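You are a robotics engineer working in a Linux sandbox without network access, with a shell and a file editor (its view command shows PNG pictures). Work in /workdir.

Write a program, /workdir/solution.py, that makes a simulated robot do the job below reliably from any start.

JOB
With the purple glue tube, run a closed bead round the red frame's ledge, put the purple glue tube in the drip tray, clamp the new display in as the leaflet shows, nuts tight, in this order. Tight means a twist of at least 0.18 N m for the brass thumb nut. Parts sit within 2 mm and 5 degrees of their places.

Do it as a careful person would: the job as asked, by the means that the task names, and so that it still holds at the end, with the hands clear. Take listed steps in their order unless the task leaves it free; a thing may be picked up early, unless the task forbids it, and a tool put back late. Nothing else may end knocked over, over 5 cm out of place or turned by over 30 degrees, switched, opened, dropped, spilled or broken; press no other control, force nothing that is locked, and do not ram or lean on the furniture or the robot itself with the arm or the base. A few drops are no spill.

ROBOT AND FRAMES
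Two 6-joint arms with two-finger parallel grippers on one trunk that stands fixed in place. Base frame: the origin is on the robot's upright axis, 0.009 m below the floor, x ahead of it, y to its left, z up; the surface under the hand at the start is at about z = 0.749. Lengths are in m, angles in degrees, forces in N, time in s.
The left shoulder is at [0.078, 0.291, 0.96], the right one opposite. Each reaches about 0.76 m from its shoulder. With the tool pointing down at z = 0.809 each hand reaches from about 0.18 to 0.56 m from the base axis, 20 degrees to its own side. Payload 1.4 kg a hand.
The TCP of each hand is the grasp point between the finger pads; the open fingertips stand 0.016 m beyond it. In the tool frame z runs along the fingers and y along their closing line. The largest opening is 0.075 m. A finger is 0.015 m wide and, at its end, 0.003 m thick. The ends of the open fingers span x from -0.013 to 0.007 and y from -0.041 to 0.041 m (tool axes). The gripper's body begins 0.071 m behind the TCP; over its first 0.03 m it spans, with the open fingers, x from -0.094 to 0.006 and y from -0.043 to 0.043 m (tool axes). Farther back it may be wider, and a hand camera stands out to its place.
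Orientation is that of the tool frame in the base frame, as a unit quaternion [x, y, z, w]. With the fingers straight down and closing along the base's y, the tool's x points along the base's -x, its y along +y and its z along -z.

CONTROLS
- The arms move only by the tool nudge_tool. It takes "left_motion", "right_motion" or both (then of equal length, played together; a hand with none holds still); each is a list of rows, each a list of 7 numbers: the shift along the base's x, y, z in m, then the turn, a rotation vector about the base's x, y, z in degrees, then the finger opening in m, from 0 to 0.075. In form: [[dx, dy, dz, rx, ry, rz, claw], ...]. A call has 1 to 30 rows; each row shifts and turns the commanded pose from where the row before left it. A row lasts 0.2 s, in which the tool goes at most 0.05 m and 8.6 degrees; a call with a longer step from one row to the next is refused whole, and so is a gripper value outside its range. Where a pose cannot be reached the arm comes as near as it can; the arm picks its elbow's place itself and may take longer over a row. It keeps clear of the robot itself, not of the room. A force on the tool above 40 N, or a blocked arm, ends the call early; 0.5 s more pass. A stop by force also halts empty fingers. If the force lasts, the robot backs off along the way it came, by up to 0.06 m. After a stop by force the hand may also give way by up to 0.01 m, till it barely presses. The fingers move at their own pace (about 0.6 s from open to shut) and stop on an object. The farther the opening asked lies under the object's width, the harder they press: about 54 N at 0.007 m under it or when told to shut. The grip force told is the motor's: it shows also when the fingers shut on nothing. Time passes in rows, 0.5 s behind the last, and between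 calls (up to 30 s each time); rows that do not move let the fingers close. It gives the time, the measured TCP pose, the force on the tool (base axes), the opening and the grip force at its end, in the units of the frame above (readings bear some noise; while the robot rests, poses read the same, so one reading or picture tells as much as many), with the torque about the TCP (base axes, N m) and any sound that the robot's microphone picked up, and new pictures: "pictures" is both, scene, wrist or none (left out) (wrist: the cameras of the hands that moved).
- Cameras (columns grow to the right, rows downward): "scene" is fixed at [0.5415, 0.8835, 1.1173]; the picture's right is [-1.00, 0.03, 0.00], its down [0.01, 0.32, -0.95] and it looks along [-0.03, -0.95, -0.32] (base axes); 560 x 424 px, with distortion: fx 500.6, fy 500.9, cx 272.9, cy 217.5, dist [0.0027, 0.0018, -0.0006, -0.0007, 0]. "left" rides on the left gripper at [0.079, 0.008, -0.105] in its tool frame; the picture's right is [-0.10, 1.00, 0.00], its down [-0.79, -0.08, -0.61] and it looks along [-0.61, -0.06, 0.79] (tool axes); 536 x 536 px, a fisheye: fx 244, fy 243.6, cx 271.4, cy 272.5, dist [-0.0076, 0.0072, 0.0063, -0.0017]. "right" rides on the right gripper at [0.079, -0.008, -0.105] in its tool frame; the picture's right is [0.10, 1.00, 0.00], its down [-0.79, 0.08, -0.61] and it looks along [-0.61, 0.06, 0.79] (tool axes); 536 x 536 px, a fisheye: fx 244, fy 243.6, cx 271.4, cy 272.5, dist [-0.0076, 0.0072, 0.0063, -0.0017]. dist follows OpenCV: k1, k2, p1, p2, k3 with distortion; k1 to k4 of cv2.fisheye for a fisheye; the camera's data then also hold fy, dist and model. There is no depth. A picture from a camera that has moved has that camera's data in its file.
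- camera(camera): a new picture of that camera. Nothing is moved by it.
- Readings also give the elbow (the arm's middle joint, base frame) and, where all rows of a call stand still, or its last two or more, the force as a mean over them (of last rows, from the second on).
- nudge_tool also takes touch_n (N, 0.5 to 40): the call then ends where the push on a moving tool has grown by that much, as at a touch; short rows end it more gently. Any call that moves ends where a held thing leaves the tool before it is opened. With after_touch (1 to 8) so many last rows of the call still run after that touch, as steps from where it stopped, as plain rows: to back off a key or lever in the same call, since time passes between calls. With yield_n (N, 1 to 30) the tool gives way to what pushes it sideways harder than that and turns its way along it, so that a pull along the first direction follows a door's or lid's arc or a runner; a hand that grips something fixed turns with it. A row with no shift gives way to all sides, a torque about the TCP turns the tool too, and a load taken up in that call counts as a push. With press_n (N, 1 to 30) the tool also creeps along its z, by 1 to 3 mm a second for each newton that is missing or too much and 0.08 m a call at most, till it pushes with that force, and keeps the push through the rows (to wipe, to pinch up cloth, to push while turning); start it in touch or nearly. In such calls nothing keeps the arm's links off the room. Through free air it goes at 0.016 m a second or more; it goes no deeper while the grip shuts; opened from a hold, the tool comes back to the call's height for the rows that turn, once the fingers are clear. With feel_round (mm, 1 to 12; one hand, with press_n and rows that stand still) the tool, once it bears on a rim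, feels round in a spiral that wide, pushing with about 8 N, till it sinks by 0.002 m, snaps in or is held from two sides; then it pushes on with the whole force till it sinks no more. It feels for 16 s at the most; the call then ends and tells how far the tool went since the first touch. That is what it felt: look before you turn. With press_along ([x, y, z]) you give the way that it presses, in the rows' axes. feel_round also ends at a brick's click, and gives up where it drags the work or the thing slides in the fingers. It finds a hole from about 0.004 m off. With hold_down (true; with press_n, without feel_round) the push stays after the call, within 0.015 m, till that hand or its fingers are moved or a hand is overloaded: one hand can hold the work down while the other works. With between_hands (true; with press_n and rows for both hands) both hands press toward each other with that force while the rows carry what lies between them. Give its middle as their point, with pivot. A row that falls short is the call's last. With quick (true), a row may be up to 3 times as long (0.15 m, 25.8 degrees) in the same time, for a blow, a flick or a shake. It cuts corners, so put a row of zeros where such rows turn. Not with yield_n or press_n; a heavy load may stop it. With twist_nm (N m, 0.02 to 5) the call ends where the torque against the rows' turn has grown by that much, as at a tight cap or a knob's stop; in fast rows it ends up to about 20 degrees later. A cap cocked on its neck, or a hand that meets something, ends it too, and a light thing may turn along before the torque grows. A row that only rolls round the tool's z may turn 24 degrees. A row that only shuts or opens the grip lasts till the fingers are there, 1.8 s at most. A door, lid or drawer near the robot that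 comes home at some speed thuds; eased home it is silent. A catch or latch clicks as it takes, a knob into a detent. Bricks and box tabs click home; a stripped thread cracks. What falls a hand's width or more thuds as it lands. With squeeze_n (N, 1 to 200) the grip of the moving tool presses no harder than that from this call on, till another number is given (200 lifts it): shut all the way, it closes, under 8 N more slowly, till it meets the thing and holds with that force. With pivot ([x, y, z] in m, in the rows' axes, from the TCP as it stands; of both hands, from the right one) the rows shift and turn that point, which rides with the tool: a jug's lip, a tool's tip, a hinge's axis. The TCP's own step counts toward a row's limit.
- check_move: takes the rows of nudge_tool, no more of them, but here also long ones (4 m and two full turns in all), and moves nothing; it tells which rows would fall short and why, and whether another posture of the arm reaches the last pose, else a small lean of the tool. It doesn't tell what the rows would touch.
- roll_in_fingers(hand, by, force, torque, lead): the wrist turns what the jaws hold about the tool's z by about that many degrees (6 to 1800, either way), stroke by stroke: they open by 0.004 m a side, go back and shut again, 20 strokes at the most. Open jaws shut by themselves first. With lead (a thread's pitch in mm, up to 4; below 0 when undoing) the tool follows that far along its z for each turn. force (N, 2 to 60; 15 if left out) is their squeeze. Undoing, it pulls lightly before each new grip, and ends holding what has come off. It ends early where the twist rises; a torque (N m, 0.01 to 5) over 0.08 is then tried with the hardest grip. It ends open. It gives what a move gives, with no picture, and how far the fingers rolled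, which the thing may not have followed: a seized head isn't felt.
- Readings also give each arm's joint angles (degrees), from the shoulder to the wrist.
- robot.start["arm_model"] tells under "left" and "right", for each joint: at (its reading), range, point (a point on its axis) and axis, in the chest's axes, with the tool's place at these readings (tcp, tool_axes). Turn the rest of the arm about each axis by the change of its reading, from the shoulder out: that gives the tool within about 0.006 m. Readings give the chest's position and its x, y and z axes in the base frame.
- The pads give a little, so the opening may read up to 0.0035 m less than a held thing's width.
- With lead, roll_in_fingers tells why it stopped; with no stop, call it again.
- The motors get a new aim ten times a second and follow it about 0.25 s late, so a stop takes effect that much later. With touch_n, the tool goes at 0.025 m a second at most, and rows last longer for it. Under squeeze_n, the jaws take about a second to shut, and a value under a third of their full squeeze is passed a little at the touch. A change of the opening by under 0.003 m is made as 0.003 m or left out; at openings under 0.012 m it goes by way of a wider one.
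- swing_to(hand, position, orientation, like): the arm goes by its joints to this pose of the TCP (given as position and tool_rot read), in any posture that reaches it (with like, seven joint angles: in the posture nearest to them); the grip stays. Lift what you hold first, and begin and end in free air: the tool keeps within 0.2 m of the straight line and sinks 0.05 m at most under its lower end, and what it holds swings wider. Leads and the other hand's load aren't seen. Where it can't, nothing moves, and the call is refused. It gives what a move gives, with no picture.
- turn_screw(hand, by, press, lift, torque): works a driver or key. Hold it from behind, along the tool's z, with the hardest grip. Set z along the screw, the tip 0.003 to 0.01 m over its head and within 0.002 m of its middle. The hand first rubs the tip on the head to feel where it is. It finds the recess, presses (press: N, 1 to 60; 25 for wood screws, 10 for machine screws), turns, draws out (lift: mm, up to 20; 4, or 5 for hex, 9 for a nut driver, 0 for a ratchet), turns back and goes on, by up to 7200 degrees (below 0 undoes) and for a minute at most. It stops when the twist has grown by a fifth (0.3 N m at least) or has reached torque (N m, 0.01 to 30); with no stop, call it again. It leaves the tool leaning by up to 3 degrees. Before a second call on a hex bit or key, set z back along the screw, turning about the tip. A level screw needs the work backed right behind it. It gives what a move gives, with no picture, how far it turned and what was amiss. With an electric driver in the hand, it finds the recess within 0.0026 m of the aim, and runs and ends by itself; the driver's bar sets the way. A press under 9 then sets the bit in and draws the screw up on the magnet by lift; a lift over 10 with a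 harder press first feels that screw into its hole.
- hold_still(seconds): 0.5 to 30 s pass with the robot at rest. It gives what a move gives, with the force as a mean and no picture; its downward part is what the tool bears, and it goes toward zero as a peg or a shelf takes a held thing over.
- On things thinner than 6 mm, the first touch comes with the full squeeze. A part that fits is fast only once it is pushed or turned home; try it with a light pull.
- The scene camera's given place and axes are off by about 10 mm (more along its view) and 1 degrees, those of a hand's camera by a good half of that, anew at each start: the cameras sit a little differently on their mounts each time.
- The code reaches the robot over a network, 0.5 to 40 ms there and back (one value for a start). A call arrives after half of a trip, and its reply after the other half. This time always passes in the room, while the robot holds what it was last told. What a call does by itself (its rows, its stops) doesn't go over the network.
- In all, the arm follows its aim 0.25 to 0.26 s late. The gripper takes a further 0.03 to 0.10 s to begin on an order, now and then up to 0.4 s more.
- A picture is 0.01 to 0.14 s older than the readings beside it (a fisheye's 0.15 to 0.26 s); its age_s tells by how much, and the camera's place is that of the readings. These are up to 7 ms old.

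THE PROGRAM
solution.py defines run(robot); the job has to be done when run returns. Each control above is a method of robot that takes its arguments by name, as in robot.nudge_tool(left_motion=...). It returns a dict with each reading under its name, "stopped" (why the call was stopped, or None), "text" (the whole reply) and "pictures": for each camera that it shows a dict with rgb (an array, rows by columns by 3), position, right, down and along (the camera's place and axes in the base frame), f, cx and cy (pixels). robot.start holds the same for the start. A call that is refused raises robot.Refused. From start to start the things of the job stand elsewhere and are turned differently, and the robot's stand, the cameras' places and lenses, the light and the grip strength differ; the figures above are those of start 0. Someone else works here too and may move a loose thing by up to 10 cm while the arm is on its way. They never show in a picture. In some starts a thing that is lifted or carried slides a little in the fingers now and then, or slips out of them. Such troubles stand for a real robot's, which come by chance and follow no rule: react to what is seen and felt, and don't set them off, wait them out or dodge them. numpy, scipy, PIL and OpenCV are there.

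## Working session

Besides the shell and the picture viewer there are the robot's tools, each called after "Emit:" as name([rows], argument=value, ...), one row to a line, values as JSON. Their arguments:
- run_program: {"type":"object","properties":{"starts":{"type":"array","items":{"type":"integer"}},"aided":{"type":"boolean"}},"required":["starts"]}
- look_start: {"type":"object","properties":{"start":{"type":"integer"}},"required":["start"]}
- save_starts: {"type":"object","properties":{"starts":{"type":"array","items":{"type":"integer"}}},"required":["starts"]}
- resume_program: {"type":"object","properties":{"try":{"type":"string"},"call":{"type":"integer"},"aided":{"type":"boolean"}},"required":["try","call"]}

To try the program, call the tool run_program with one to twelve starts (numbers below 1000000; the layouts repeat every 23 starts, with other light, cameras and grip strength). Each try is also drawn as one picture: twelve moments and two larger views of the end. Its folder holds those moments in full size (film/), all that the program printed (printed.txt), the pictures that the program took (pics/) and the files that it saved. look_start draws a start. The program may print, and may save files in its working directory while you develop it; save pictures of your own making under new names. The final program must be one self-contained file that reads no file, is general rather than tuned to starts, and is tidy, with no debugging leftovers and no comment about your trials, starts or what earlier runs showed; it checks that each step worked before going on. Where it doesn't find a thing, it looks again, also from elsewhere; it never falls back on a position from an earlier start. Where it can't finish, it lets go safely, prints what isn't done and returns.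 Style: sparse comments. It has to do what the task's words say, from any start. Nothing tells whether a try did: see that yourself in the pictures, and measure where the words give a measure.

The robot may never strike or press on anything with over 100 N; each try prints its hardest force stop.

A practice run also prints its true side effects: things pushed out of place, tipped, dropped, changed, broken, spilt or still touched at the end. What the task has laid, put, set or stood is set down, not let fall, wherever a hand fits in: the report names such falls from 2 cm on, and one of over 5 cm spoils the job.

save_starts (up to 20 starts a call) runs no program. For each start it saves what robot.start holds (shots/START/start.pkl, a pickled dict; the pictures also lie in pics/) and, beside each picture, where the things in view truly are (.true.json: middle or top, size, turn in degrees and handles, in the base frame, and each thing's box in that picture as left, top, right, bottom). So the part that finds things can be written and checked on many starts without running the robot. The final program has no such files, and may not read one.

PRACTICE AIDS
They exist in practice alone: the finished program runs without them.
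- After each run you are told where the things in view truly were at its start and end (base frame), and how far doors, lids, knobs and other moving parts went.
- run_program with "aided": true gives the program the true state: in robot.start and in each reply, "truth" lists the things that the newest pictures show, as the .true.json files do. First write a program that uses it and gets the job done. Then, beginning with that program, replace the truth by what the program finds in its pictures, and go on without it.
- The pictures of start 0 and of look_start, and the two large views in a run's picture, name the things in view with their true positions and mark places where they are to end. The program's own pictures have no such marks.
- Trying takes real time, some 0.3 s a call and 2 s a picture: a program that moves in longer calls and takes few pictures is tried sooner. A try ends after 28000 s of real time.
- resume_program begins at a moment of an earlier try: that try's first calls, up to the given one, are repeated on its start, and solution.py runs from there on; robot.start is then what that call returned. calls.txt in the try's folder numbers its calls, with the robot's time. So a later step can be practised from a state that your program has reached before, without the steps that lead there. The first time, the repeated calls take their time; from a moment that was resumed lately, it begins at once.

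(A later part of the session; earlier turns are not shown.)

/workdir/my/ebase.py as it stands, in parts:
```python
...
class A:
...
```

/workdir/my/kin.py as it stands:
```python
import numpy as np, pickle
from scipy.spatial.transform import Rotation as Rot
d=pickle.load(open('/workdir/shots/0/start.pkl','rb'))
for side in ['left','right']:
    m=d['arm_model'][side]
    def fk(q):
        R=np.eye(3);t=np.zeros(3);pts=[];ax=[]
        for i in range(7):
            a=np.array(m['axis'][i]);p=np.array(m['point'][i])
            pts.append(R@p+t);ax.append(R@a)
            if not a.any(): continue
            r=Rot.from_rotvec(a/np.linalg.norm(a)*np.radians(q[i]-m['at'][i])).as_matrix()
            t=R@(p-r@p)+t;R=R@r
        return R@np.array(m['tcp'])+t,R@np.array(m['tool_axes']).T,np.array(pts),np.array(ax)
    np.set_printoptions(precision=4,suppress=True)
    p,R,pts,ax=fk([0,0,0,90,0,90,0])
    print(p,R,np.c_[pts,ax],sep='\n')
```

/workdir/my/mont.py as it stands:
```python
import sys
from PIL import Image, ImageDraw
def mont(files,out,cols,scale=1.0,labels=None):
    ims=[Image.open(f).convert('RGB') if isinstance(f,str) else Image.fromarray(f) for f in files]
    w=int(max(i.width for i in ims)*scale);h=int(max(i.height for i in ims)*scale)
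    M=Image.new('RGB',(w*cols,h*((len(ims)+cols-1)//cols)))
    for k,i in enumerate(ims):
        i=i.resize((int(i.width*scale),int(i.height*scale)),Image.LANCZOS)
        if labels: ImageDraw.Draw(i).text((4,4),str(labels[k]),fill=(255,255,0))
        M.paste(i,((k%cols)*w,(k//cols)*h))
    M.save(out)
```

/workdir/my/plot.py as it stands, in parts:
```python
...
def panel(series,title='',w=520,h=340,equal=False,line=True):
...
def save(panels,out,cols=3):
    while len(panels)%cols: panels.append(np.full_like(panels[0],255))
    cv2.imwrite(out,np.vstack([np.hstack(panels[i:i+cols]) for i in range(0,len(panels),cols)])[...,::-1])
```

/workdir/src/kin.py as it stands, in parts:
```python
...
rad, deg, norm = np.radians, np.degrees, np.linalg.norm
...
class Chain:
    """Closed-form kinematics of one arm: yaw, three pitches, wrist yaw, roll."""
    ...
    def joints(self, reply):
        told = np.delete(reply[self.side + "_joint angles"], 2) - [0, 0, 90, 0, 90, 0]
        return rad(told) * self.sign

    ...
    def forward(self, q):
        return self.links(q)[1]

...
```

Emit:
run_program(starts=[3,5,8])

```text
start 3: the program ran to its end; ended at 270 s after 202 calls; force stops 0; side effects: none; picture: runs/007_start3/film.png
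truly, at the start (base frame, m): purple glue tube middle [0.665, 0.082, 0.837], turned -24.0 degrees; red frame middle [0.531, 0.088, 0.763], turned -177.0 degrees; drip top [0.713, 0.29, 0.752], turned -96.0 degrees; new display middle [0.428, 0.31, 0.761], turned -168.0 degrees; rubber press pad middle [0.531, 0.332, 0.765], turned -78.0 degrees; clear press plate middle [0.692, -0.13, 0.774], turned -16.0 degrees; brass thumb nut middle [0.407, 0.129, 0.755], turned -9.0 degrees; brass thumb nut middle [0.407, -0.213, 0.755], turned -142.0 degrees; brass thumb nut middle [0.426, -0.004, 0.755], turned 71.0 degrees; brass thumb nut middle [0.418, -0.307, 0.755], turned -141.0 degrees; cleaning caddy middle [0.465, -0.46, 0.765], turned -87.0 degrees; display rest middle [0.477, 0.321, 0.754], turned -78.0 degrees; yellow lens brush middle [0.575, -0.456, 0.8], turned -87.0 degrees; teal mister middle [0.582, -0.375, 0.802], turned -87.0 degrees; orange squeegee middle [0.588, -0.53, 0.779], turned -67.0 degrees; glue stand middle [0.665, 0.082, 0.779], turned -114.0 degrees
truly, at the end (base frame, m): purple glue tube middle [0.665, 0.082, 0.837], turned -24.0 degrees; red frame middle [0.531, 0.088, 0.763], turned -177.0 degrees; drip top [0.713, 0.29, 0.752], turned -96.0 degrees; new display middle [0.428, 0.31, 0.761], turned -168.0 degrees; rubber press pad middle [0.531, 0.332, 0.765], turned -78.0 degrees; clear press plate middle [0.692, -0.13, 0.774], turned -16.0 degrees; brass thumb nut middle [0.407, 0.129, 0.755], turned -9.0 degrees; brass thumb nut middle [0.407, -0.213, 0.755], turned -142.0 degrees; brass thumb nut middle [0.426, -0.004, 0.755], turned 71.0 degrees; brass thumb nut middle [0.418, -0.307, 0.755], turned -141.0 degrees; display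 rest middle [0.477, 0.321, 0.754], turned -78.0 degrees; glue stand middle [0.665, 0.082, 0.779], turned -114.0 degrees; cleaning caddy middle [0.465, -0.46, 0.765], turned -87.0 degrees; clamp rest middle [0.557, -0.146, 0.754], turned -87.0 degrees; yellow lens brush middle [0.575, -0.456, 0.8], turned -87.0 degrees; teal mister middle [0.582, -0.375, 0.802], turned -87.0 degrees
0.18866535480116775 [-26.16507872  32.91579363   1.09147759  44.17288119   1.26751418
  -6.03386669]

start 5: the program ran to its end; ended at 272 s after 202 calls; force stops 0; side effects: none; picture: runs/007_start5/film.png
truly, at the start (base frame, m): purple glue tube middle [0.708, 0.135, 0.828], turned -2.0 degrees; red frame middle [0.524, 0.125, 0.754], turned -178.0 degrees; drip top [0.682, 0.348, 0.743], turned -82.0 degrees; new display middle [0.414, 0.364, 0.752], turned -177.0 degrees; rubber press pad middle [0.519, 0.369, 0.756], turned -87.0 degrees; clear press plate middle [0.661, -0.105, 0.767], turned -121.0 degrees; brass thumb nut middle [0.43, 0.107, 0.746], turned 158.0 degrees; brass thumb nut middle [0.439, 0.043, 0.746], turned 52.0 degrees; brass thumb nut middle [0.365, -0.161, 0.746], turned 171.0 degrees; brass thumb nut middle [0.46, -0.269, 0.746], turned 162.0 degrees; cleaning caddy middle [0.453, -0.422, 0.756], turned -88.0 degrees; yellow lens brush middle [0.563, -0.419, 0.791], turned -88.0 degrees; teal mister middle [0.57, -0.338, 0.793], turned -88.0 degrees; display rest middle [0.464, 0.367, 0.745], turned -87.0 degrees; orange squeegee middle [0.575, -0.493, 0.77], turned -68.0 degrees; red dust blower middle [0.672, -0.405, 0.798], turned -88.0 degrees
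truly, at the end (base frame, m): purple glue tube middle [0.708, 0.135, 0.828], turned -2.0 degrees; red frame middle [0.524, 0.125, 0.754], turned -178.0 degrees; drip top [0.682, 0.348, 0.743], turned -82.0 degrees; new display middle [0.414, 0.364, 0.752], turned -177.0 degrees; rubber press pad middle [0.519, 0.369, 0.756], turned -87.0 degrees; clear press plate middle [0.661, -0.105, 0.767], turned -121.0 degrees; brass thumb nut middle [0.43, 0.107, 0.746], turned 158.0 degrees; brass thumb nut middle [0.439, 0.043, 0.746], turned 52.0 degrees; brass thumb nut middle [0.365, -0.161, 0.746], turned 171.0 degrees; brass thumb nut middle [0.46, -0.269, 0.746], turned 162.0 degrees; glue stand middle [0.708, 0.135, 0.77], turned -92.0 degrees; display rest middle [0.464, 0.367, 0.745], turned -87.0 degrees; clamp rest middle [0.547, -0.109, 0.745], turned -88.0 degrees; cleaning caddy middle [0.453, -0.422, 0.756], turned -88.0 degrees; drip tray middle [0.682, 0.348, 0.748], turned -82.0 degrees; yellow lens brush middle [0.563, -0.419, 0.791], turned -88.0 degrees
0.7112712896714047 [-22.6250759   41.78659746 -13.22725564  44.34485548   0.77218803
  -2.50900983]

start 8: the program ran to its end; ended at 268 s after 202 calls; force stops 0; side effects: none; picture: runs/007_start8/film.png
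truly, at the start (base frame, m): purple glue tube middle [0.709, 0.163, 0.825], turned -28.0 degrees; red frame middle [0.528, 0.149, 0.751], turned -177.0 degrees; drip top [0.698, 0.374, 0.739], turned -83.0 degrees; new display middle [0.449, 0.401, 0.749], turned 175.0 degrees; rubber press pad middle [0.553, 0.391, 0.752], turned -95.0 degrees; clear press plate middle [0.685, -0.05, 0.761], turned -176.0 degrees; brass thumb nut middle [0.384, 0.22, 0.742], turned -153.0 degrees; brass thumb nut middle [0.54, -0.134, 0.748], turned -44.0 degrees; brass thumb nut middle [0.453, 0.055, 0.742], turned -116.0 degrees; brass thumb nut middle [0.524, -0.243, 0.742], turned 36.0 degrees; cleaning caddy middle [0.466, -0.4, 0.752], turned -87.0 degrees; display rest middle [0.499, 0.396, 0.742], turned -95.0 degrees; yellow lens brush middle [0.576, -0.394, 0.788], turned -87.0 degrees; teal mister middle [0.582, -0.313, 0.79], turned -87.0 degrees; orange squeegee middle [0.59, -0.468, 0.766], turned -67.0 degrees; red dust blower middle [0.685, -0.378, 0.794], turned -87.0 degrees
truly, at the end (base frame, m): purple glue tube middle [0.709, 0.163, 0.825], turned -28.0 degrees; red frame middle [0.528, 0.149, 0.751], turned -177.0 degrees; drip top [0.698, 0.374, 0.739], turned -83.0 degrees; new display middle [0.449, 0.401, 0.749], turned 175.0 degrees; rubber press pad middle [0.553, 0.391, 0.752], turned -95.0 degrees; clear press plate middle [0.685, -0.05, 0.761], turned -176.0 degrees; brass thumb nut middle [0.384, 0.22, 0.742], turned -153.0 degrees; brass thumb nut middle [0.54, -0.134, 0.748], turned -44.0 degrees; brass thumb nut middle [0.453, 0.055, 0.742], turned -116.0 degrees; brass thumb nut middle [0.524, -0.243, 0.742], turned 36.0 degrees; clamp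 rest middle [0.532, -0.078, 0.742], turned -86.0 degrees; glue stand middle [0.709, 0.163, 0.766], turned -118.0 degrees; cleaning caddy middle [0.466, -0.4, 0.752], turned -87.0 degrees; display rest middle [0.499, 0.396, 0.742], turned -95.0 degrees; yellow lens brush middle [0.576, -0.394, 0.788], turned -87.0 degrees; teal mister middle [0.582, -0.313, 0.79], turned -87.0 degrees
0.5618561970615092 [-23.56592893  39.09956499  -8.80310127  44.11374168   0.95948678
  -3.43457963]
```

```bash
cd /workdir; head -1 runs/007*/printed.txt; cat > my/t15.py <<'E'
exec(open('my/com.py').read())
S=[[] for _ in range(6)];S2=[[] for _ in range(6)]
def fineq(c,o):
    q=c.joints(o);T=c.forward(q)
    J=np.array([(c.forward(q+1e-5*d)-T)[:3,3]/1e-5 for d in np.eye(6)]).T
    e=np.array(o[c.side+'_position'])-T[:3,3]
    return q+J.T@np.linalg.solve(J@J.T+np.eye(3)*.04,e),e
for r in ['3','5','8']:
    st,log=pickle.load(open(f'runs/007_start{r}/log.pkl','rb'))
    c=Chain('left',st)
    Q=np.array([deg(fineq(c,l[2])[0]) for l in log[1:]]);A=np.array([l[0][1] for l in log[2:]]);B=np.diff(Q,axis=0)
    e=np.array([fineq(c,l[2])[1] for l in log])*1000;print(e.mean(0),e.std(0))
    for j in range(6):
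        S[j].append((A[:,j],B[:,j]))
        prev=np.zeros(len(A));p=0
        for i in range(len(A)):
            prev[i]=p
            if abs(B[i,j])>.1: p=np.sign(B[i,j])
        if r=='3': same=prev==np.sign(A[:,j]);S2[j]=[(A[same,j],B[same,j]),(A[~same,j],B[~same,j])]
save([panel(S[j],f'j{j}',line=False) for j in range(6)]+[panel(S2[j],f'j{j} same/rev',line=False) for j in range(6)],'my/m0.png')
E
python3 my/t15.py
```

```text
==> runs/007_start3/printed.txt <==
0.18866535480116775 [-26.16507872  32.91579363   1.09147759  44.17288119   1.26751418

==> runs/007_start5/printed.txt <==
0.7112712896714047 [-22.6250759   41.78659746 -13.22725564  44.34485548   0.77218803

==> runs/007_start8/printed.txt <==
0.5618561970615092 [-23.56592893  39.09956499  -8.80310127  44.11374168   0.95948678
[-0.08 -0.14  0.11] [0.24 0.24 0.25]
[ 0.06  0.1  -0.17] [0.24 0.26 0.29]
[-0.02  0.02 -0.21] [0.26 0.25 0.29]
```

View /workdir/my/m0.png

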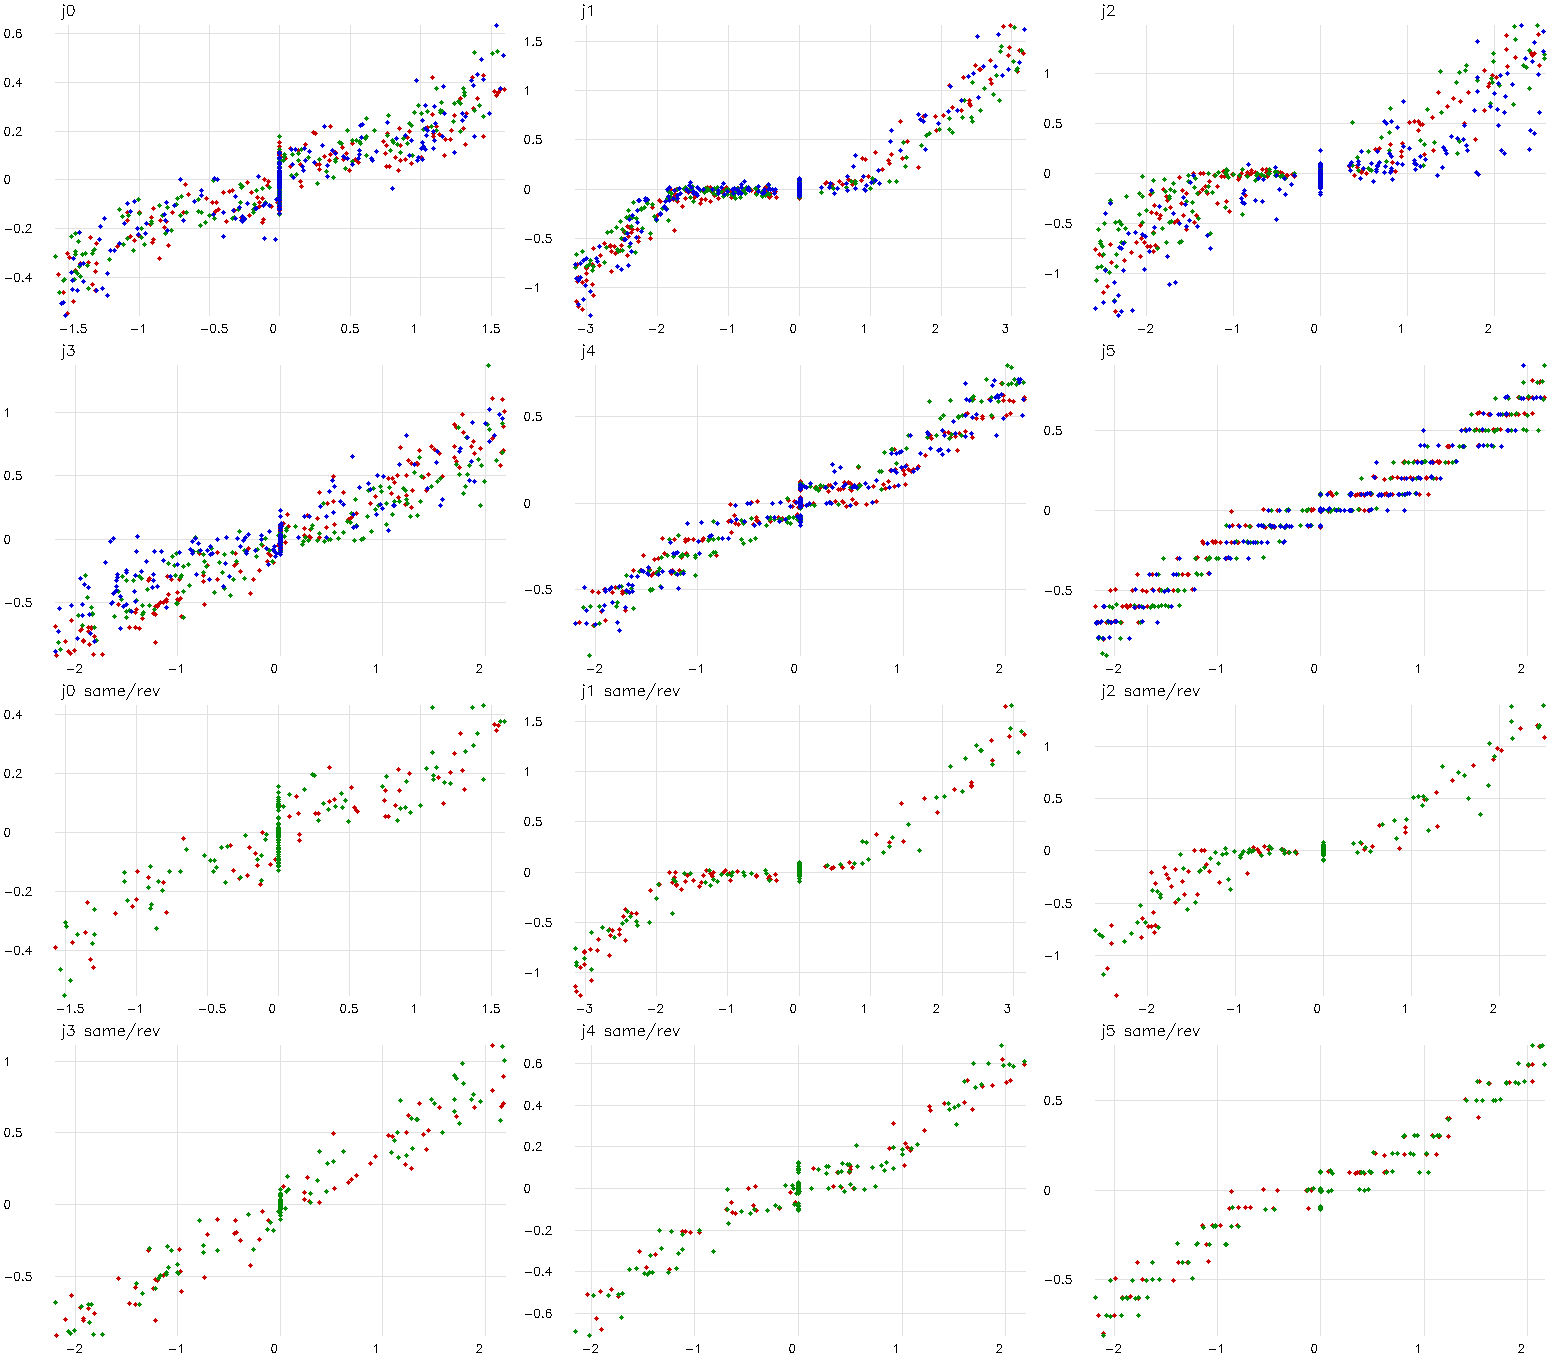

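```bash
cd /workdir && ls && wc -l src/* my/*.py && cat src/kin.py src/cam.py
```

```text
my
pics
runs
shots
solution.py
src
start0
   52 src/cam.py
  118 src/fit.py
   61 src/grip.py
   98 src/kin.py
   49 my/com.py
   37 my/e1.py
   20 my/e2.py
   36 my/e3.py
   17 my/e4.py
   21 my/ebase.py
   17 my/kin.py
   20 my/lay.py
   11 my/mont.py
   27 my/plot.py
   24 my/t1.py
   28 my/t10.py
   24 my/t11.py
   30 my/t12.py
   14 my/t13.py
    9 my/t14.py
   20 my/t15.py
   23 my/t2.py
   17 my/t3.py
   11 my/t4.py
    9 my/t5.py
   15 my/t6.py
   10 my/t7.py
   69 my/t8.py
   25 my/t9.py
  912 total
import math

import cv2
import numpy as np
from scipy import ndimage
from scipy.optimize import least_squares
from scipy.spatial.transform import Rotation

rad, deg, norm = np.radians, np.degrees, np.linalg.norm
X, Y, Z = np.eye(3)


# ---------------------------------------------------------------- geometry

def rot(vector):
    return cv2.Rodrigues(np.asarray(vector, float))[0]


def rotvec(matrix):
    return Rotation.from_matrix(matrix[:3, :3]).as_rotvec()


def pose(position=(0, 0, 0), axes=None):
    T = np.eye(4)
    T[:3, 3] = position
    if axes is not None:
        T[:3, :3] = axes
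    return T


def inv(T):
    return pose(-T[:3, :3].T @ T[:3, 3], T[:3, :3].T)


def apply(T, points):
    return np.asarray(points, float) @ T[:3, :3].T + T[:3, 3]


def unit(v):
    v = np.asarray(v, float)
    return v / norm(v, axis=-1, keepdims=True)


def wrap(angle, period=2 * np.pi):
    return (angle + period / 2) % period - period / 2


# -------------------------------------------------------------- kinematics

class Chain:
    """Closed-form kinematics of one arm: yaw, three pitches, wrist yaw, roll."""

    SHOULDER, UPPER, FORE, FORE_UP, WRIST, HAND, CRANK = 0.02, 0.264, 0.245, 0.06, 0.074, 0.1662, 0.044
    TOOL = np.array([[0.0, 0, 1], [0, 1, 0], [-1, 0, 0]])
    LOW = rad([-140, -80, -86, -86, -86, -116])
    HIGH = rad([140, 112, 80, 86, 86, 116])

    def __init__(self, side, start):
        self.side = side
        self.sign = np.array([-1, 1, 1, 1, 1, -1] if side == "left" else [1, 1, 1, 1, -1, 1])
        points = start["arm_model"][side]["point"]
        self.foot = np.array([*points[0][:2], points[1][2]]) + start["chest position"]

    def joints(self, reply):
        told = np.delete(reply[self.side + "_joint angles"], 2) - [0, 0, 90, 0, 90, 0]
        return rad(told) * self.sign

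    def links(self, q):
        R = rot(Z * q[0])
        shoulder = self.foot + R[:, 0] * self.SHOULDER
        R = R @ rot(Y * q[1])
        elbow = shoulder + R[:, 2] * self.UPPER
        R = R @ rot(Y * q[2])
        wrist = elbow + R @ [self.FORE, 0, self.FORE_UP]
        R = R @ rot(Y * q[3])
        knuckle = wrist + R[:, 0] * self.WRIST
        R = R @ rot(Z * q[4]) @ rot(X * q[5])
        return [shoulder, elbow, wrist, knuckle], pose(knuckle + R @ [self.HAND, 0, -self.CRANK], R @ self.TOOL)

    def forward(self, q):
        return self.links(q)[1]

    def inverse(self, T):
        w = T[:3, 3] - self.HAND * T[:3, 2] - self.CRANK * T[:3, 0] - self.foot
        yaw = math.atan2(w[1], w[0])
        M = rot(-Z * yaw) @ T[:3, :3] @ self.TOOL.T
        pitch = math.atan2(-M[2, 0], M[0, 0])
        r = math.hypot(w[0], w[1]) - self.SHOULDER - self.WRIST * math.cos(pitch)
        h = w[2] + self.WRIST * math.sin(pitch)
        fore = math.hypot(self.FORE, self.FORE_UP)
        c = (r * r + h * h - self.UPPER ** 2 - fore ** 2) / (2 * self.UPPER * fore)
        if abs(c) > 1:
            return None
        bend = math.acos(c)
        lift = math.atan2(r, h) - math.atan2(fore * math.sin(bend), self.UPPER + fore * c)
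        elbow = bend - math.atan2(self.FORE, self.FORE_UP)
        return np.array([yaw, lift, elbow, pitch - lift - elbow,
                         math.asin(np.clip(M[1, 0], -1, 1)), math.atan2(-M[1, 2], M[1, 1])])


# ----------------------------------------------------------------- cameras

class View:
    """One picture with its lens and the camera's pose as the robot reads it."""

    def __init__(self, picture):
        self.rgb = np.asarray(picture["rgb"], np.float32)
        axes = np.array([picture["right"], picture["down"], picture["along"]], float).T
        self.read = pose(picture["position"], rot(rotvec(axes)))
        self.focal = np.array([picture["f"], picture.get("fy", picture["f"])])
        self.centre = np.array([picture["cx"], picture["cy"]])
        self.dist = np.asarray(picture.get("dist", np.zeros(5)), float)
        self.fisheye = picture.get("model") == "fisheye"
        h, w = self.rgb.shape[:2]
        self.usable = np.zeros((h, w), np.uint8)
        self.usable[2:-2, 2:-2] = 1
        if self.fisheye:
            rows, cols = np.mgrid[:h, :w]
            self.usable[np.hypot(cols - self.centre[0], rows - self.centre[1]) > w / 2 - 3] = 0

    def _bend(self, t):
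        k = self.dist
        if self.fisheye:
            return 1 + t ** 2 * (k[0] + t ** 2 * (k[1] + t ** 2 * (k[2] + t ** 2 * k[3])))
        return 1 + t ** 2 * (k[0] + t ** 2 * k[1])

    def project(self, p):
        p = np.asarray(p, float)
        r = np.hypot(p[..., 0], p[..., 1]) + 1e-12
        t = np.minimum(np.arctan2(r, p[..., 2]), 1.4)
        if not self.fisheye:
            t = np.tan(t)
        return p[..., :2] * (t * self._bend(t) / r)[..., None] * self.focal + self.centre

    def ray(self, pixels):
        m = (np.asarray(pixels, float) - self.centre) / self.focal
        t = r = norm(m, axis=-1, keepdims=True) + 1e-12
        for _ in range(4):
            t = r / self._bend(t)
        if not self.fisheye:
            t = np.arctan(t)
        return np.concatenate([m / r * np.sin(t), np.cos(t)], -1)

    def sample(self, image, pixels, how=cv2.INTER_LINEAR):
        uv = np.asarray(pixels, np.float32)
        flat = uv.reshape(-1, uv.shape[-2], 2)
        return cv2.remap(image, flat, None, how).reshape(uv.shape[:-1] + image.shape[2:])

    def sees(self, pixels):
        return self.sample(self.usable, pixels, cv2.INTER_NEAREST) > 0
```

```bash
cd /workdir && cat src/fit.py src/grip.py
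```

```text
# ------------------------------------------------------------ edge fitting

LIGHT = np.array([0.33, 0.34, 0.33])
GREEN = np.array([-0.6, 1.0, -0.4])
RED = np.array([1.0, -0.6, -0.4])
WARM = np.array([1.0, 0.0, -1.0])
STEP, RIDGE, EITHER = range(3)
EDGE = np.dtype([("at", float, 3), ("along", float, 3), ("out", float, 3),
                 ("tint", float, 3), ("kind", int), ("drop", float)])


def strand(points, out, tint, kind=STEP, drop=0.0, spacing=0.002):
    """Edge samples along a polyline; tint is the colour that grows toward out.

    Where the wall under the edge faces the camera, the outline lies lower by drop."""
    rows = []
    points = np.asarray(points, float)
    for a, b in zip(points[:-1], points[1:]):
        count = max(1, round(norm(b - a) / spacing))
        along = unit(b - a)
        side = np.cross(along, Z) if out is None else out
        rows += [(a + (b - a) * (k + 0.5) / count, along, side, tint, kind, drop) for k in range(count)]
    return np.array(rows, EDGE)


def loop(points, tint, **style):
    return strand([*points, points[0]], None, tint, **style)


def rounded(half_x, half_y, z=0.0, radius=0.0, centre=(0, 0)):
    points = []
    for k, (sx, sy) in enumerate([(1, 1), (-1, 1), (-1, -1), (1, -1)]):
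        for a in (k + np.linspace(0, 1, 5 if radius else 1)) * np.pi / 2:
            points.append([centre[0] + sx * (half_x - radius) + radius * math.cos(a),
                           centre[1] + sy * (half_y - radius) + radius * math.sin(a), z])
    return np.array(points)


def circle(radius, z=0.0, centre=(0, 0), count=32):
    a = np.arange(count) * 2 * np.pi / count
    return np.c_[centre[0] + radius * np.cos(a), centre[1] + radius * np.sin(a), np.full(count, z)]


class Match:
    """Where the edges of a model at pose T (in the camera's frame) show in a picture."""

    def __init__(self, view, T, edges, reach, least=1.2):
        eye = inv(T)[:3, 3]
        if callable(edges):
            edges = edges(eye)
        facing = ((eye - edges["at"]) * edges["out"]).sum(1) > 0
        points = edges["at"] - np.outer(edges["drop"] * facing, Z)
        uv = view.project(apply(T, points))
        along = unit(view.project(apply(T, points + 1e-4 * edges["along"])) - uv + 1e-12)
        normal = along[:, ::-1] * [1, -1]
        outward = view.project(apply(T, points + 1e-4 * edges["out"])) - uv
        normal *= np.where((normal * outward).sum(1) < 0, -1, 1)[:, None]
        offsets = np.arange(-reach - 3, reach + 3.1, 0.5)
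        scan = uv[:, None] + normal[:, None] * offsets[:, None]
        colour = sum(view.sample(view.rgb, scan + k * along[:, None]) for k in (-1.2, 0, 1.2)) / 3
        profile = (colour * edges["tint"][:, None]).sum(2)
        slope = 2 * ndimage.gaussian_filter1d(profile, 1.6, order=1, mode="nearest")
        crest = -4 * ndimage.gaussian_filter1d(profile - profile.mean(1, keepdims=True), 2.4, order=2, mode="nearest")
        response = np.choose(edges["kind"][:, None], [slope, crest, abs(slope)])
        before, middle, after = response[:, :-2], response[:, 1:-1], response[:, 2:]
        peak = (middle >= before) & (middle > after) & (middle > least) & (abs(offsets[1:-1]) <= reach)
        peak &= view.sees(scan[:, 1:-1])
        score = np.where(peak, np.sqrt(abs(middle)) * np.exp(-0.5 * (offsets[1:-1] / reach) ** 2), 0)
        pick = np.arange(len(edges)), score.argmax(1)
        shift = 0.25 * (before[pick] - after[pick]) / np.minimum(before[pick] - 2 * middle[pick] + after[pick], -1e-6)
        self.view = view
        self.visible = view.sees(uv)
        self.found = self.visible & (score[pick] > 0)
        self.points, self.normal = points[self.found], normal[self.found]
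        self.pixels = (uv + normal * (offsets[1:-1][pick[1]] + shift)[:, None])[self.found]
        self.weight = np.minimum(1, middle[pick][self.found] / (3 * least))

    def errors(self, T):
        return ((self.view.project(apply(T, self.points)) - self.pixels) * self.normal).sum(1)


class Fit:
    """Pose of a model fitted to edges in one or more (view, camera pose) pairs.

    spread holds the prior's sigmas: three shifts (mm) and three turns (degrees) in the model's axes."""

    NOISE = 0.8

    def __init__(self, sights, edges, guess, spread, reaches=(6, 3, 2), prior=None):
        prior = guess if prior is None else prior
        scale = np.r_[np.array(spread[:3]) * 1e-3, rad(spread[3:])]
        offset = inv(prior) @ guess
        x = np.r_[offset[:3, 3], rotvec(offset)] / scale
        eyes = [inv(camera) for _, camera in sights]

        def placed(x):
            return prior @ pose(x[:3] * scale[:3], rot(x[3:] * scale[3:]))

        def errors(x):
            T = placed(x)
            return np.concatenate([m.errors(eye @ T) for m, eye in zip(self.matches, eyes)])

        for reach in reaches:
            self.matches = [Match(view, eye @ placed(x), edges, reach) for (view, _), eye in zip(sights, eyes)]
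            trust = np.concatenate([m.weight for m in self.matches]) / self.NOISE ** 2
            for width in (1.0, 0.5, 0.3, 0.2):
                e = errors(x)
                J = np.stack([(errors(x + 1e-3 * d) - e) / 1e-3 for d in np.eye(6)], 1)
                w = trust / (1 + (e / (width * reach + 0.2)) ** 2) ** 2
                H = J.T @ (J * w[:, None]) + np.eye(6)
                x = x - np.linalg.solve(H, J.T @ (w * e) + x)
        e = errors(x)
        self.pose = placed(x)
        self.sigma = np.sqrt(np.diag(np.linalg.inv(H))) * scale
        self.count = int((abs(e) < 0.9).sum())
        self.support = self.count / max(1, sum(m.visible.sum() for m in self.matches))


# ------------------------------------------------------------- the gripper

MM = 1e-3
OPEN = 0.075
FINGER_BACK = np.array([[6.2, 1.3, 16], [6.2, 2.9, 13.05], [6.25, 7.5, -12.5], [6.4, 10.7, -20.55], [6.45, 22.35, -48.3]]) * MM
FINGER_PAD = np.array([[-5.35, 0.1, 14.4], [-17.5, 0.05, 0.2], [-35.3, 1.3, -19.2]]) * MM
PLAIN_ROOT = np.array([[6.25, 25.25, -54.6], [6.3, 25.2, -62.7], [-24.2, 24.55, -63.1]]) * MM
RACK_ROOT = np.array([[5.8, 23.75, -52.7], [5.4, 24.15, -70.6], [-25.4, 26.2, -69.3]]) * MM
RACK = np.array([[7.1, -10, -64.9], [7.1, -27, -64.9]]) * MM
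MOTOR = np.array([[-35.55, 27.3, -100], [-35.55, 27.3, -125]]) * MM


def gripper_edges(side, opening):
    rack = 1 if side == "left" else -1
    parts = [strand((RACK + Y * opening / 2) * [1, rack, 1], Z, LIGHT)]
    for s in (1, -1):
        root = RACK_ROOT if s == rack else PLAIN_ROOT
        for line, out in ((FINGER_BACK, Y), (root, Y), (FINGER_PAD, -Y)):
            parts.append(strand((line + Y * opening / 2) * [1, s, 1], s * out, LIGHT))
        parts.append(strand(MOTOR * [1, s, 1], s * Y, LIGHT))
    return np.concatenate(parts)


def box(xs, ys, zs):
    return np.array([[x, y, z] for x in xs for y in ys for z in zs], float)


def gripper_solids(opening):
    solids = [box((-0.085, 0.004), (-0.042, 0.042), (-0.072, -0.088)),
              box((-0.07, -0.012), (-0.04, 0.04), (-0.085, -0.098)),
              np.r_[circle(0.03, -0.09, (-0.044, 0), 8), circle(0.03, -0.22, (-0.044, 0), 8)]]
    tip = np.r_[FINGER_BACK[:3], FINGER_PAD[:2], [[0.006, 0, 0.016], [0.006, 0, -0.013]]]
    root = np.r_[FINGER_BACK[2:], FINGER_PAD[1:], box((-0.085, 0.006), (0.003, 0.025), (-0.055, -0.07))]
    for s in (1, -1):
        solids += [(part + Y * opening / 2) * [1, s, 1] for part in (tip, root)]
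    return solids + [box((0, 0.007), (-0.04, 0.04), (-0.065, -0.075))]


def hide(view, T, solids, margin=2):
    """Rule out the pixels that convex solids at pose T (in the camera's frame) cover."""
    for solid in solids:
        points = apply(T, ((solid[:, None] + solid) / 2).reshape(-1, 3))
        points = points[points[:, 2] > 0]
        if len(points) > 2:
            hull = cv2.convexHull(np.round(view.project(points)).astype(np.int32))
            cv2.fillConvexPoly(view.usable, hull, 0)
            cv2.polylines(view.usable, [hull], True, 0, 2 * margin)


def find_mount(view, side, tool, opening):
    """The hand camera's true pose in the tool frame, from the outline of the fingers."""
    told = inv(tool) @ view.read
    edges = gripper_edges(side, opening)
    edges["at"] -= told[:3, 3]
    sight = [(view, pose(axes=told[:3, :3]))]
    shifts = [np.zeros(3), *(0.008 * np.eye(3)), *(-0.008 * np.eye(3))]
    best = max((Fit(sight, edges, pose(shift), (5, 5, 6, 0.4, 0.4, 0.4), (16, 8, 4, 2), np.eye(4)) for shift in shifts),
               key=lambda fit: fit.count)
    return pose(told[:3, 3]) @ inv(best.pose) @ sight[0][1], best.support
```

```bash
cd /workdir && cat my/com.py my/ebase.py my/mont.py my/plot.py my/lay.py
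```

```text
import pickle,sys
sys.path.insert(0,'/workdir/my')
from plot import *
from mont import mont
for f in ['kin','cam','fit','grip']: exec(open(f'/workdir/src/{f}.py').read())
np.set_printoptions(precision=2,suppress=True,linewidth=170)
def ortho(v,T,w,h,res,z=0,how=cv2.INTER_CUBIC):
    # T: object->camera ; columns = -y, rows = -x
    yy,xx=np.meshgrid(-np.arange(-w/2,w/2+res/2,res),-np.arange(-h/2,h/2+res/2,res))
    return np.clip(v.sample(v.rgb,v.project(apply(T,np.stack([xx,yy,xx*0+z],-1))),how),0,255)
def load6(s):
    st,L=pickle.load(open(f'/workdir/runs/006_start{s}/log.pkl','rb'))
    V=[]
    for side in L:
        for l in L[side]:
            if l[0]=='view':
                v=View(l[2]['pictures'][side]);v.side=side;v.o=l[2];v.cmd=l[1];V.append(v)
    tr={t['name']:t for t in st['truth']}
    return st,V,tr
def draw(v,T,edges=None,m=None,s=3,box=None,gain=1.0,flip=True,pts=None):
    if edges is not None and m is None: m=Match(v,T,edges,2)
    if callable(edges): edges=edges(inv(T)[:3,3])
    uv=np.zeros((0,2))
    if edges is not None:
        eye=inv(T)[:3,3];facing=((eye-edges['at'])*edges['out']).sum(1)>0
        uv=v.project(apply(T,edges['at']-np.outer(edges['drop']*facing,Z)))
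    uv2=v.project(apply(T,pts)) if pts is not None else np.zeros((0,2))
    if box is None: box=(0,0,v.rgb.shape[1],v.rgb.shape[0])
    elif np.isscalar(box):
        a=np.r_[uv,uv2];c=(a.min(0)+a.max(0))/2;x0,y0=np.clip(c-box/2,0,np.array(v.rgb.shape[1::-1])-box).astype(int);box=(x0,y0,x0+box,y0+box)
    x0,y0,x1,y1=box
    im=v.rgb*gain
    im=im+(v.usable==0)[...,None]*np.array([0,0,25],np.float32)
    im=cv2.resize(im[y0:y1,x0:x1],None,fx=s,fy=s,interpolation=cv2.INTER_CUBIC).clip(0,255).astype(np.uint8)
    def dot(p,c,r=1): cv2.circle(im,tuple(int(a) for a in ((p-[x0,y0]+.5)*s-.5)*16),int(r*13),c,-1,cv2.LINE_AA,4)
    good=np.zeros(len(uv),bool)
    if m is not None and len(m.found)==len(uv): good[m.found]=abs(m.errors(T))<.9
    for p,g in zip(uv,good): dot(p,(0,255,255) if g else (255,0,255))
    for p in uv2: dot(p,(255,255,0),1.5)
    return im[::-1,::-1].copy() if flip and v.fisheye else im
def nominal(side):
    s=1 if side=='left' else -1
    A=np.array([[-.0977*s,.9952,0],[-.7872,-.0772*s,-.612],[-.609,-.0598*s,.791]]).T
    return pose((.0795,.0078*s,-.105),rot(rotvec(A)))
def toolpose(o,side): return pose(o[side+'_position'],Rotation.from_quat(o[side+'_tool_rot']).as_matrix())
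def mounts(st): return {s:find_mount(View(st['pictures'][s]),s,toolpose(st,s),st[s+'_opening'])[0] for s in['left','right']}
def balance(v):
    c=np.median(v.rgb[455:490,255:290].reshape(-1,3),0);c=v.rgb[455:490,255:290].reshape(-1,3).mean(0)
    v.rgb=v.rgb*(c.mean()/c).astype(np.float32);return c

import pickle
class A:
    def __init__(s,robot,side):
        s.r=robot;s.side=side;s.c=Chain(side,robot.start)
        o=robot.start
        s.cmd=pose(o[side+'_position'],np.array(o['arm_model'][side]['tool_axes']).T)
        s.cmd[:3,:3]=rot(rotvec(s.cmd))
        s.claw=0.075;s.log=[]
    def send(s,Ts,tag=None,**kw):
        rows=[]
        for T in Ts:
            rows.append([float(x) for x in [*(T[:3,3]-s.cmd[:3,3]),*deg(rotvec(T@inv(s.cmd))),s.claw]]);s.cmd=T
        o=s.r.nudge_tool(**{s.side+'_motion':rows},**kw)
        s.log.append((tag,s.cmd,o))
        if o['stopped']: print(tag,o['stopped'])
        return o
    def goq(s,q,n,**kw):
        q0=s.c.inverse(s.cmd)
        return s.send([s.c.forward(q0+(q-q0)*(k+1)/n) for k in range(n)],**kw)
DOWN=np.array([[-1.,0,0],[0,1,0],[0,0,-1]])
import sys
from PIL import Image, ImageDraw
def mont(files,out,cols,scale=1.0,labels=None):
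    ims=[Image.open(f).convert('RGB') if isinstance(f,str) else Image.fromarray(f) for f in files]
    w=int(max(i.width for i in ims)*scale);h=int(max(i.height for i in ims)*scale)
    M=Image.new('RGB',(w*cols,h*((len(ims)+cols-1)//cols)))
    for k,i in enumerate(ims):
        i=i.resize((int(i.width*scale),int(i.height*scale)),Image.LANCZOS)
        if labels: ImageDraw.Draw(i).text((4,4),str(labels[k]),fill=(255,255,0))
        M.paste(i,((k%cols)*w,(k//cols)*h))
    M.save(out)
import numpy as np, cv2
COL=[(200,0,0),(0,140,0),(0,0,220),(200,120,0),(150,0,170),(0,150,160),(90,90,90)]
def panel(series,title='',w=520,h=340,equal=False,line=True):
    im=np.full((h,w,3),255,np.uint8)
    xs=np.concatenate([np.ravel(s[0]) for s in series]);ys=np.concatenate([np.ravel(s[1]) for s in series])
    x0,x1,y0,y1=np.nanmin(xs),np.nanmax(xs),np.nanmin(ys),np.nanmax(ys)
    x1+=1e-9;y1+=1e-9
    sx=(w-70)/(x1-x0);sy=(h-50)/(y1-y0)
    if equal: sx=sy=min(sx,sy)
    P=lambda x,y:(int(55+(x-x0)*sx),int(h-25-(y-y0)*sy))
    def ticks(a,b):
        st=10**np.floor(np.log10((b-a)/4));
        for m in(1,2,5,10):
            if (b-a)/(st*m)<=8: st*=m;break
        return np.arange(np.ceil(a/st)*st,b,st)
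    for t in ticks(x0,x1): cv2.line(im,P(t,y0),P(t,y1),(225,225,225));cv2.putText(im,'%.4g'%round(t,6),(P(t,y0)[0]-10,h-8),0,0.38,(0,0,0))
    for t in ticks(y0,y1): cv2.line(im,P(x0,t),P(x1,t),(225,225,225));cv2.putText(im,'%.4g'%round(t,6),(3,P(x0,t)[1]+4),0,0.38,(0,0,0))
    for k,s in enumerate(series):
        pts=[P(a,b) for a,b in zip(s[0],s[1]) if np.isfinite(a+b)]
        for i,p in enumerate(pts):
            cv2.circle(im,p,2,COL[k%7],-1)
            if i and line: cv2.line(im,pts[i-1],p,COL[k%7],1,cv2.LINE_AA)
    cv2.putText(im,title,(60,15),0,0.5,(0,0,0))
    return im
def save(panels,out,cols=3):
    while len(panels)%cols: panels.append(np.full_like(panels[0],255))
    cv2.imwrite(out,np.vstack([np.hstack(panels[i:i+cols]) for i in range(0,len(panels),cols)])[...,::-1])
import json,pickle
def truth(i):
    T={}
    for c in ['scene','left','right']:
        for t in json.load(open(f'/workdir/shots/{i}/pics/000_{c}.true.json'))['things']:
            key=(t['name'],tuple(t.get('centre',t.get('top'))))
            if key not in T: T[key]=t
    return list(T.values())
if __name__=='__main__':
  for i in range(23):
    T=truth(i)
    s=f'{i:2d} '
    for n in ['red frame','purple glue tube','drip','new display','rubber press pad','clear press plate','brass thumb nut']:
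        s+=n.split()[-1][:3]+':'
        for t in T:
            if t['name']==n:
                c=t.get('centre',t.get('top'))
                s+='(%d,%d'%(c[0]*1000,c[1]*1000)+(',%d'%(c[2]*1000) if n[0] in 'cb' or n=='red frame' else '')+(' y%d'%t['yaw'] if n[0]!='b' else '')+(' t%d'%t['tilt'] if t.get('tilt',0) not in(0,180) else '')+')'
        s+=' '
    print(s)
```

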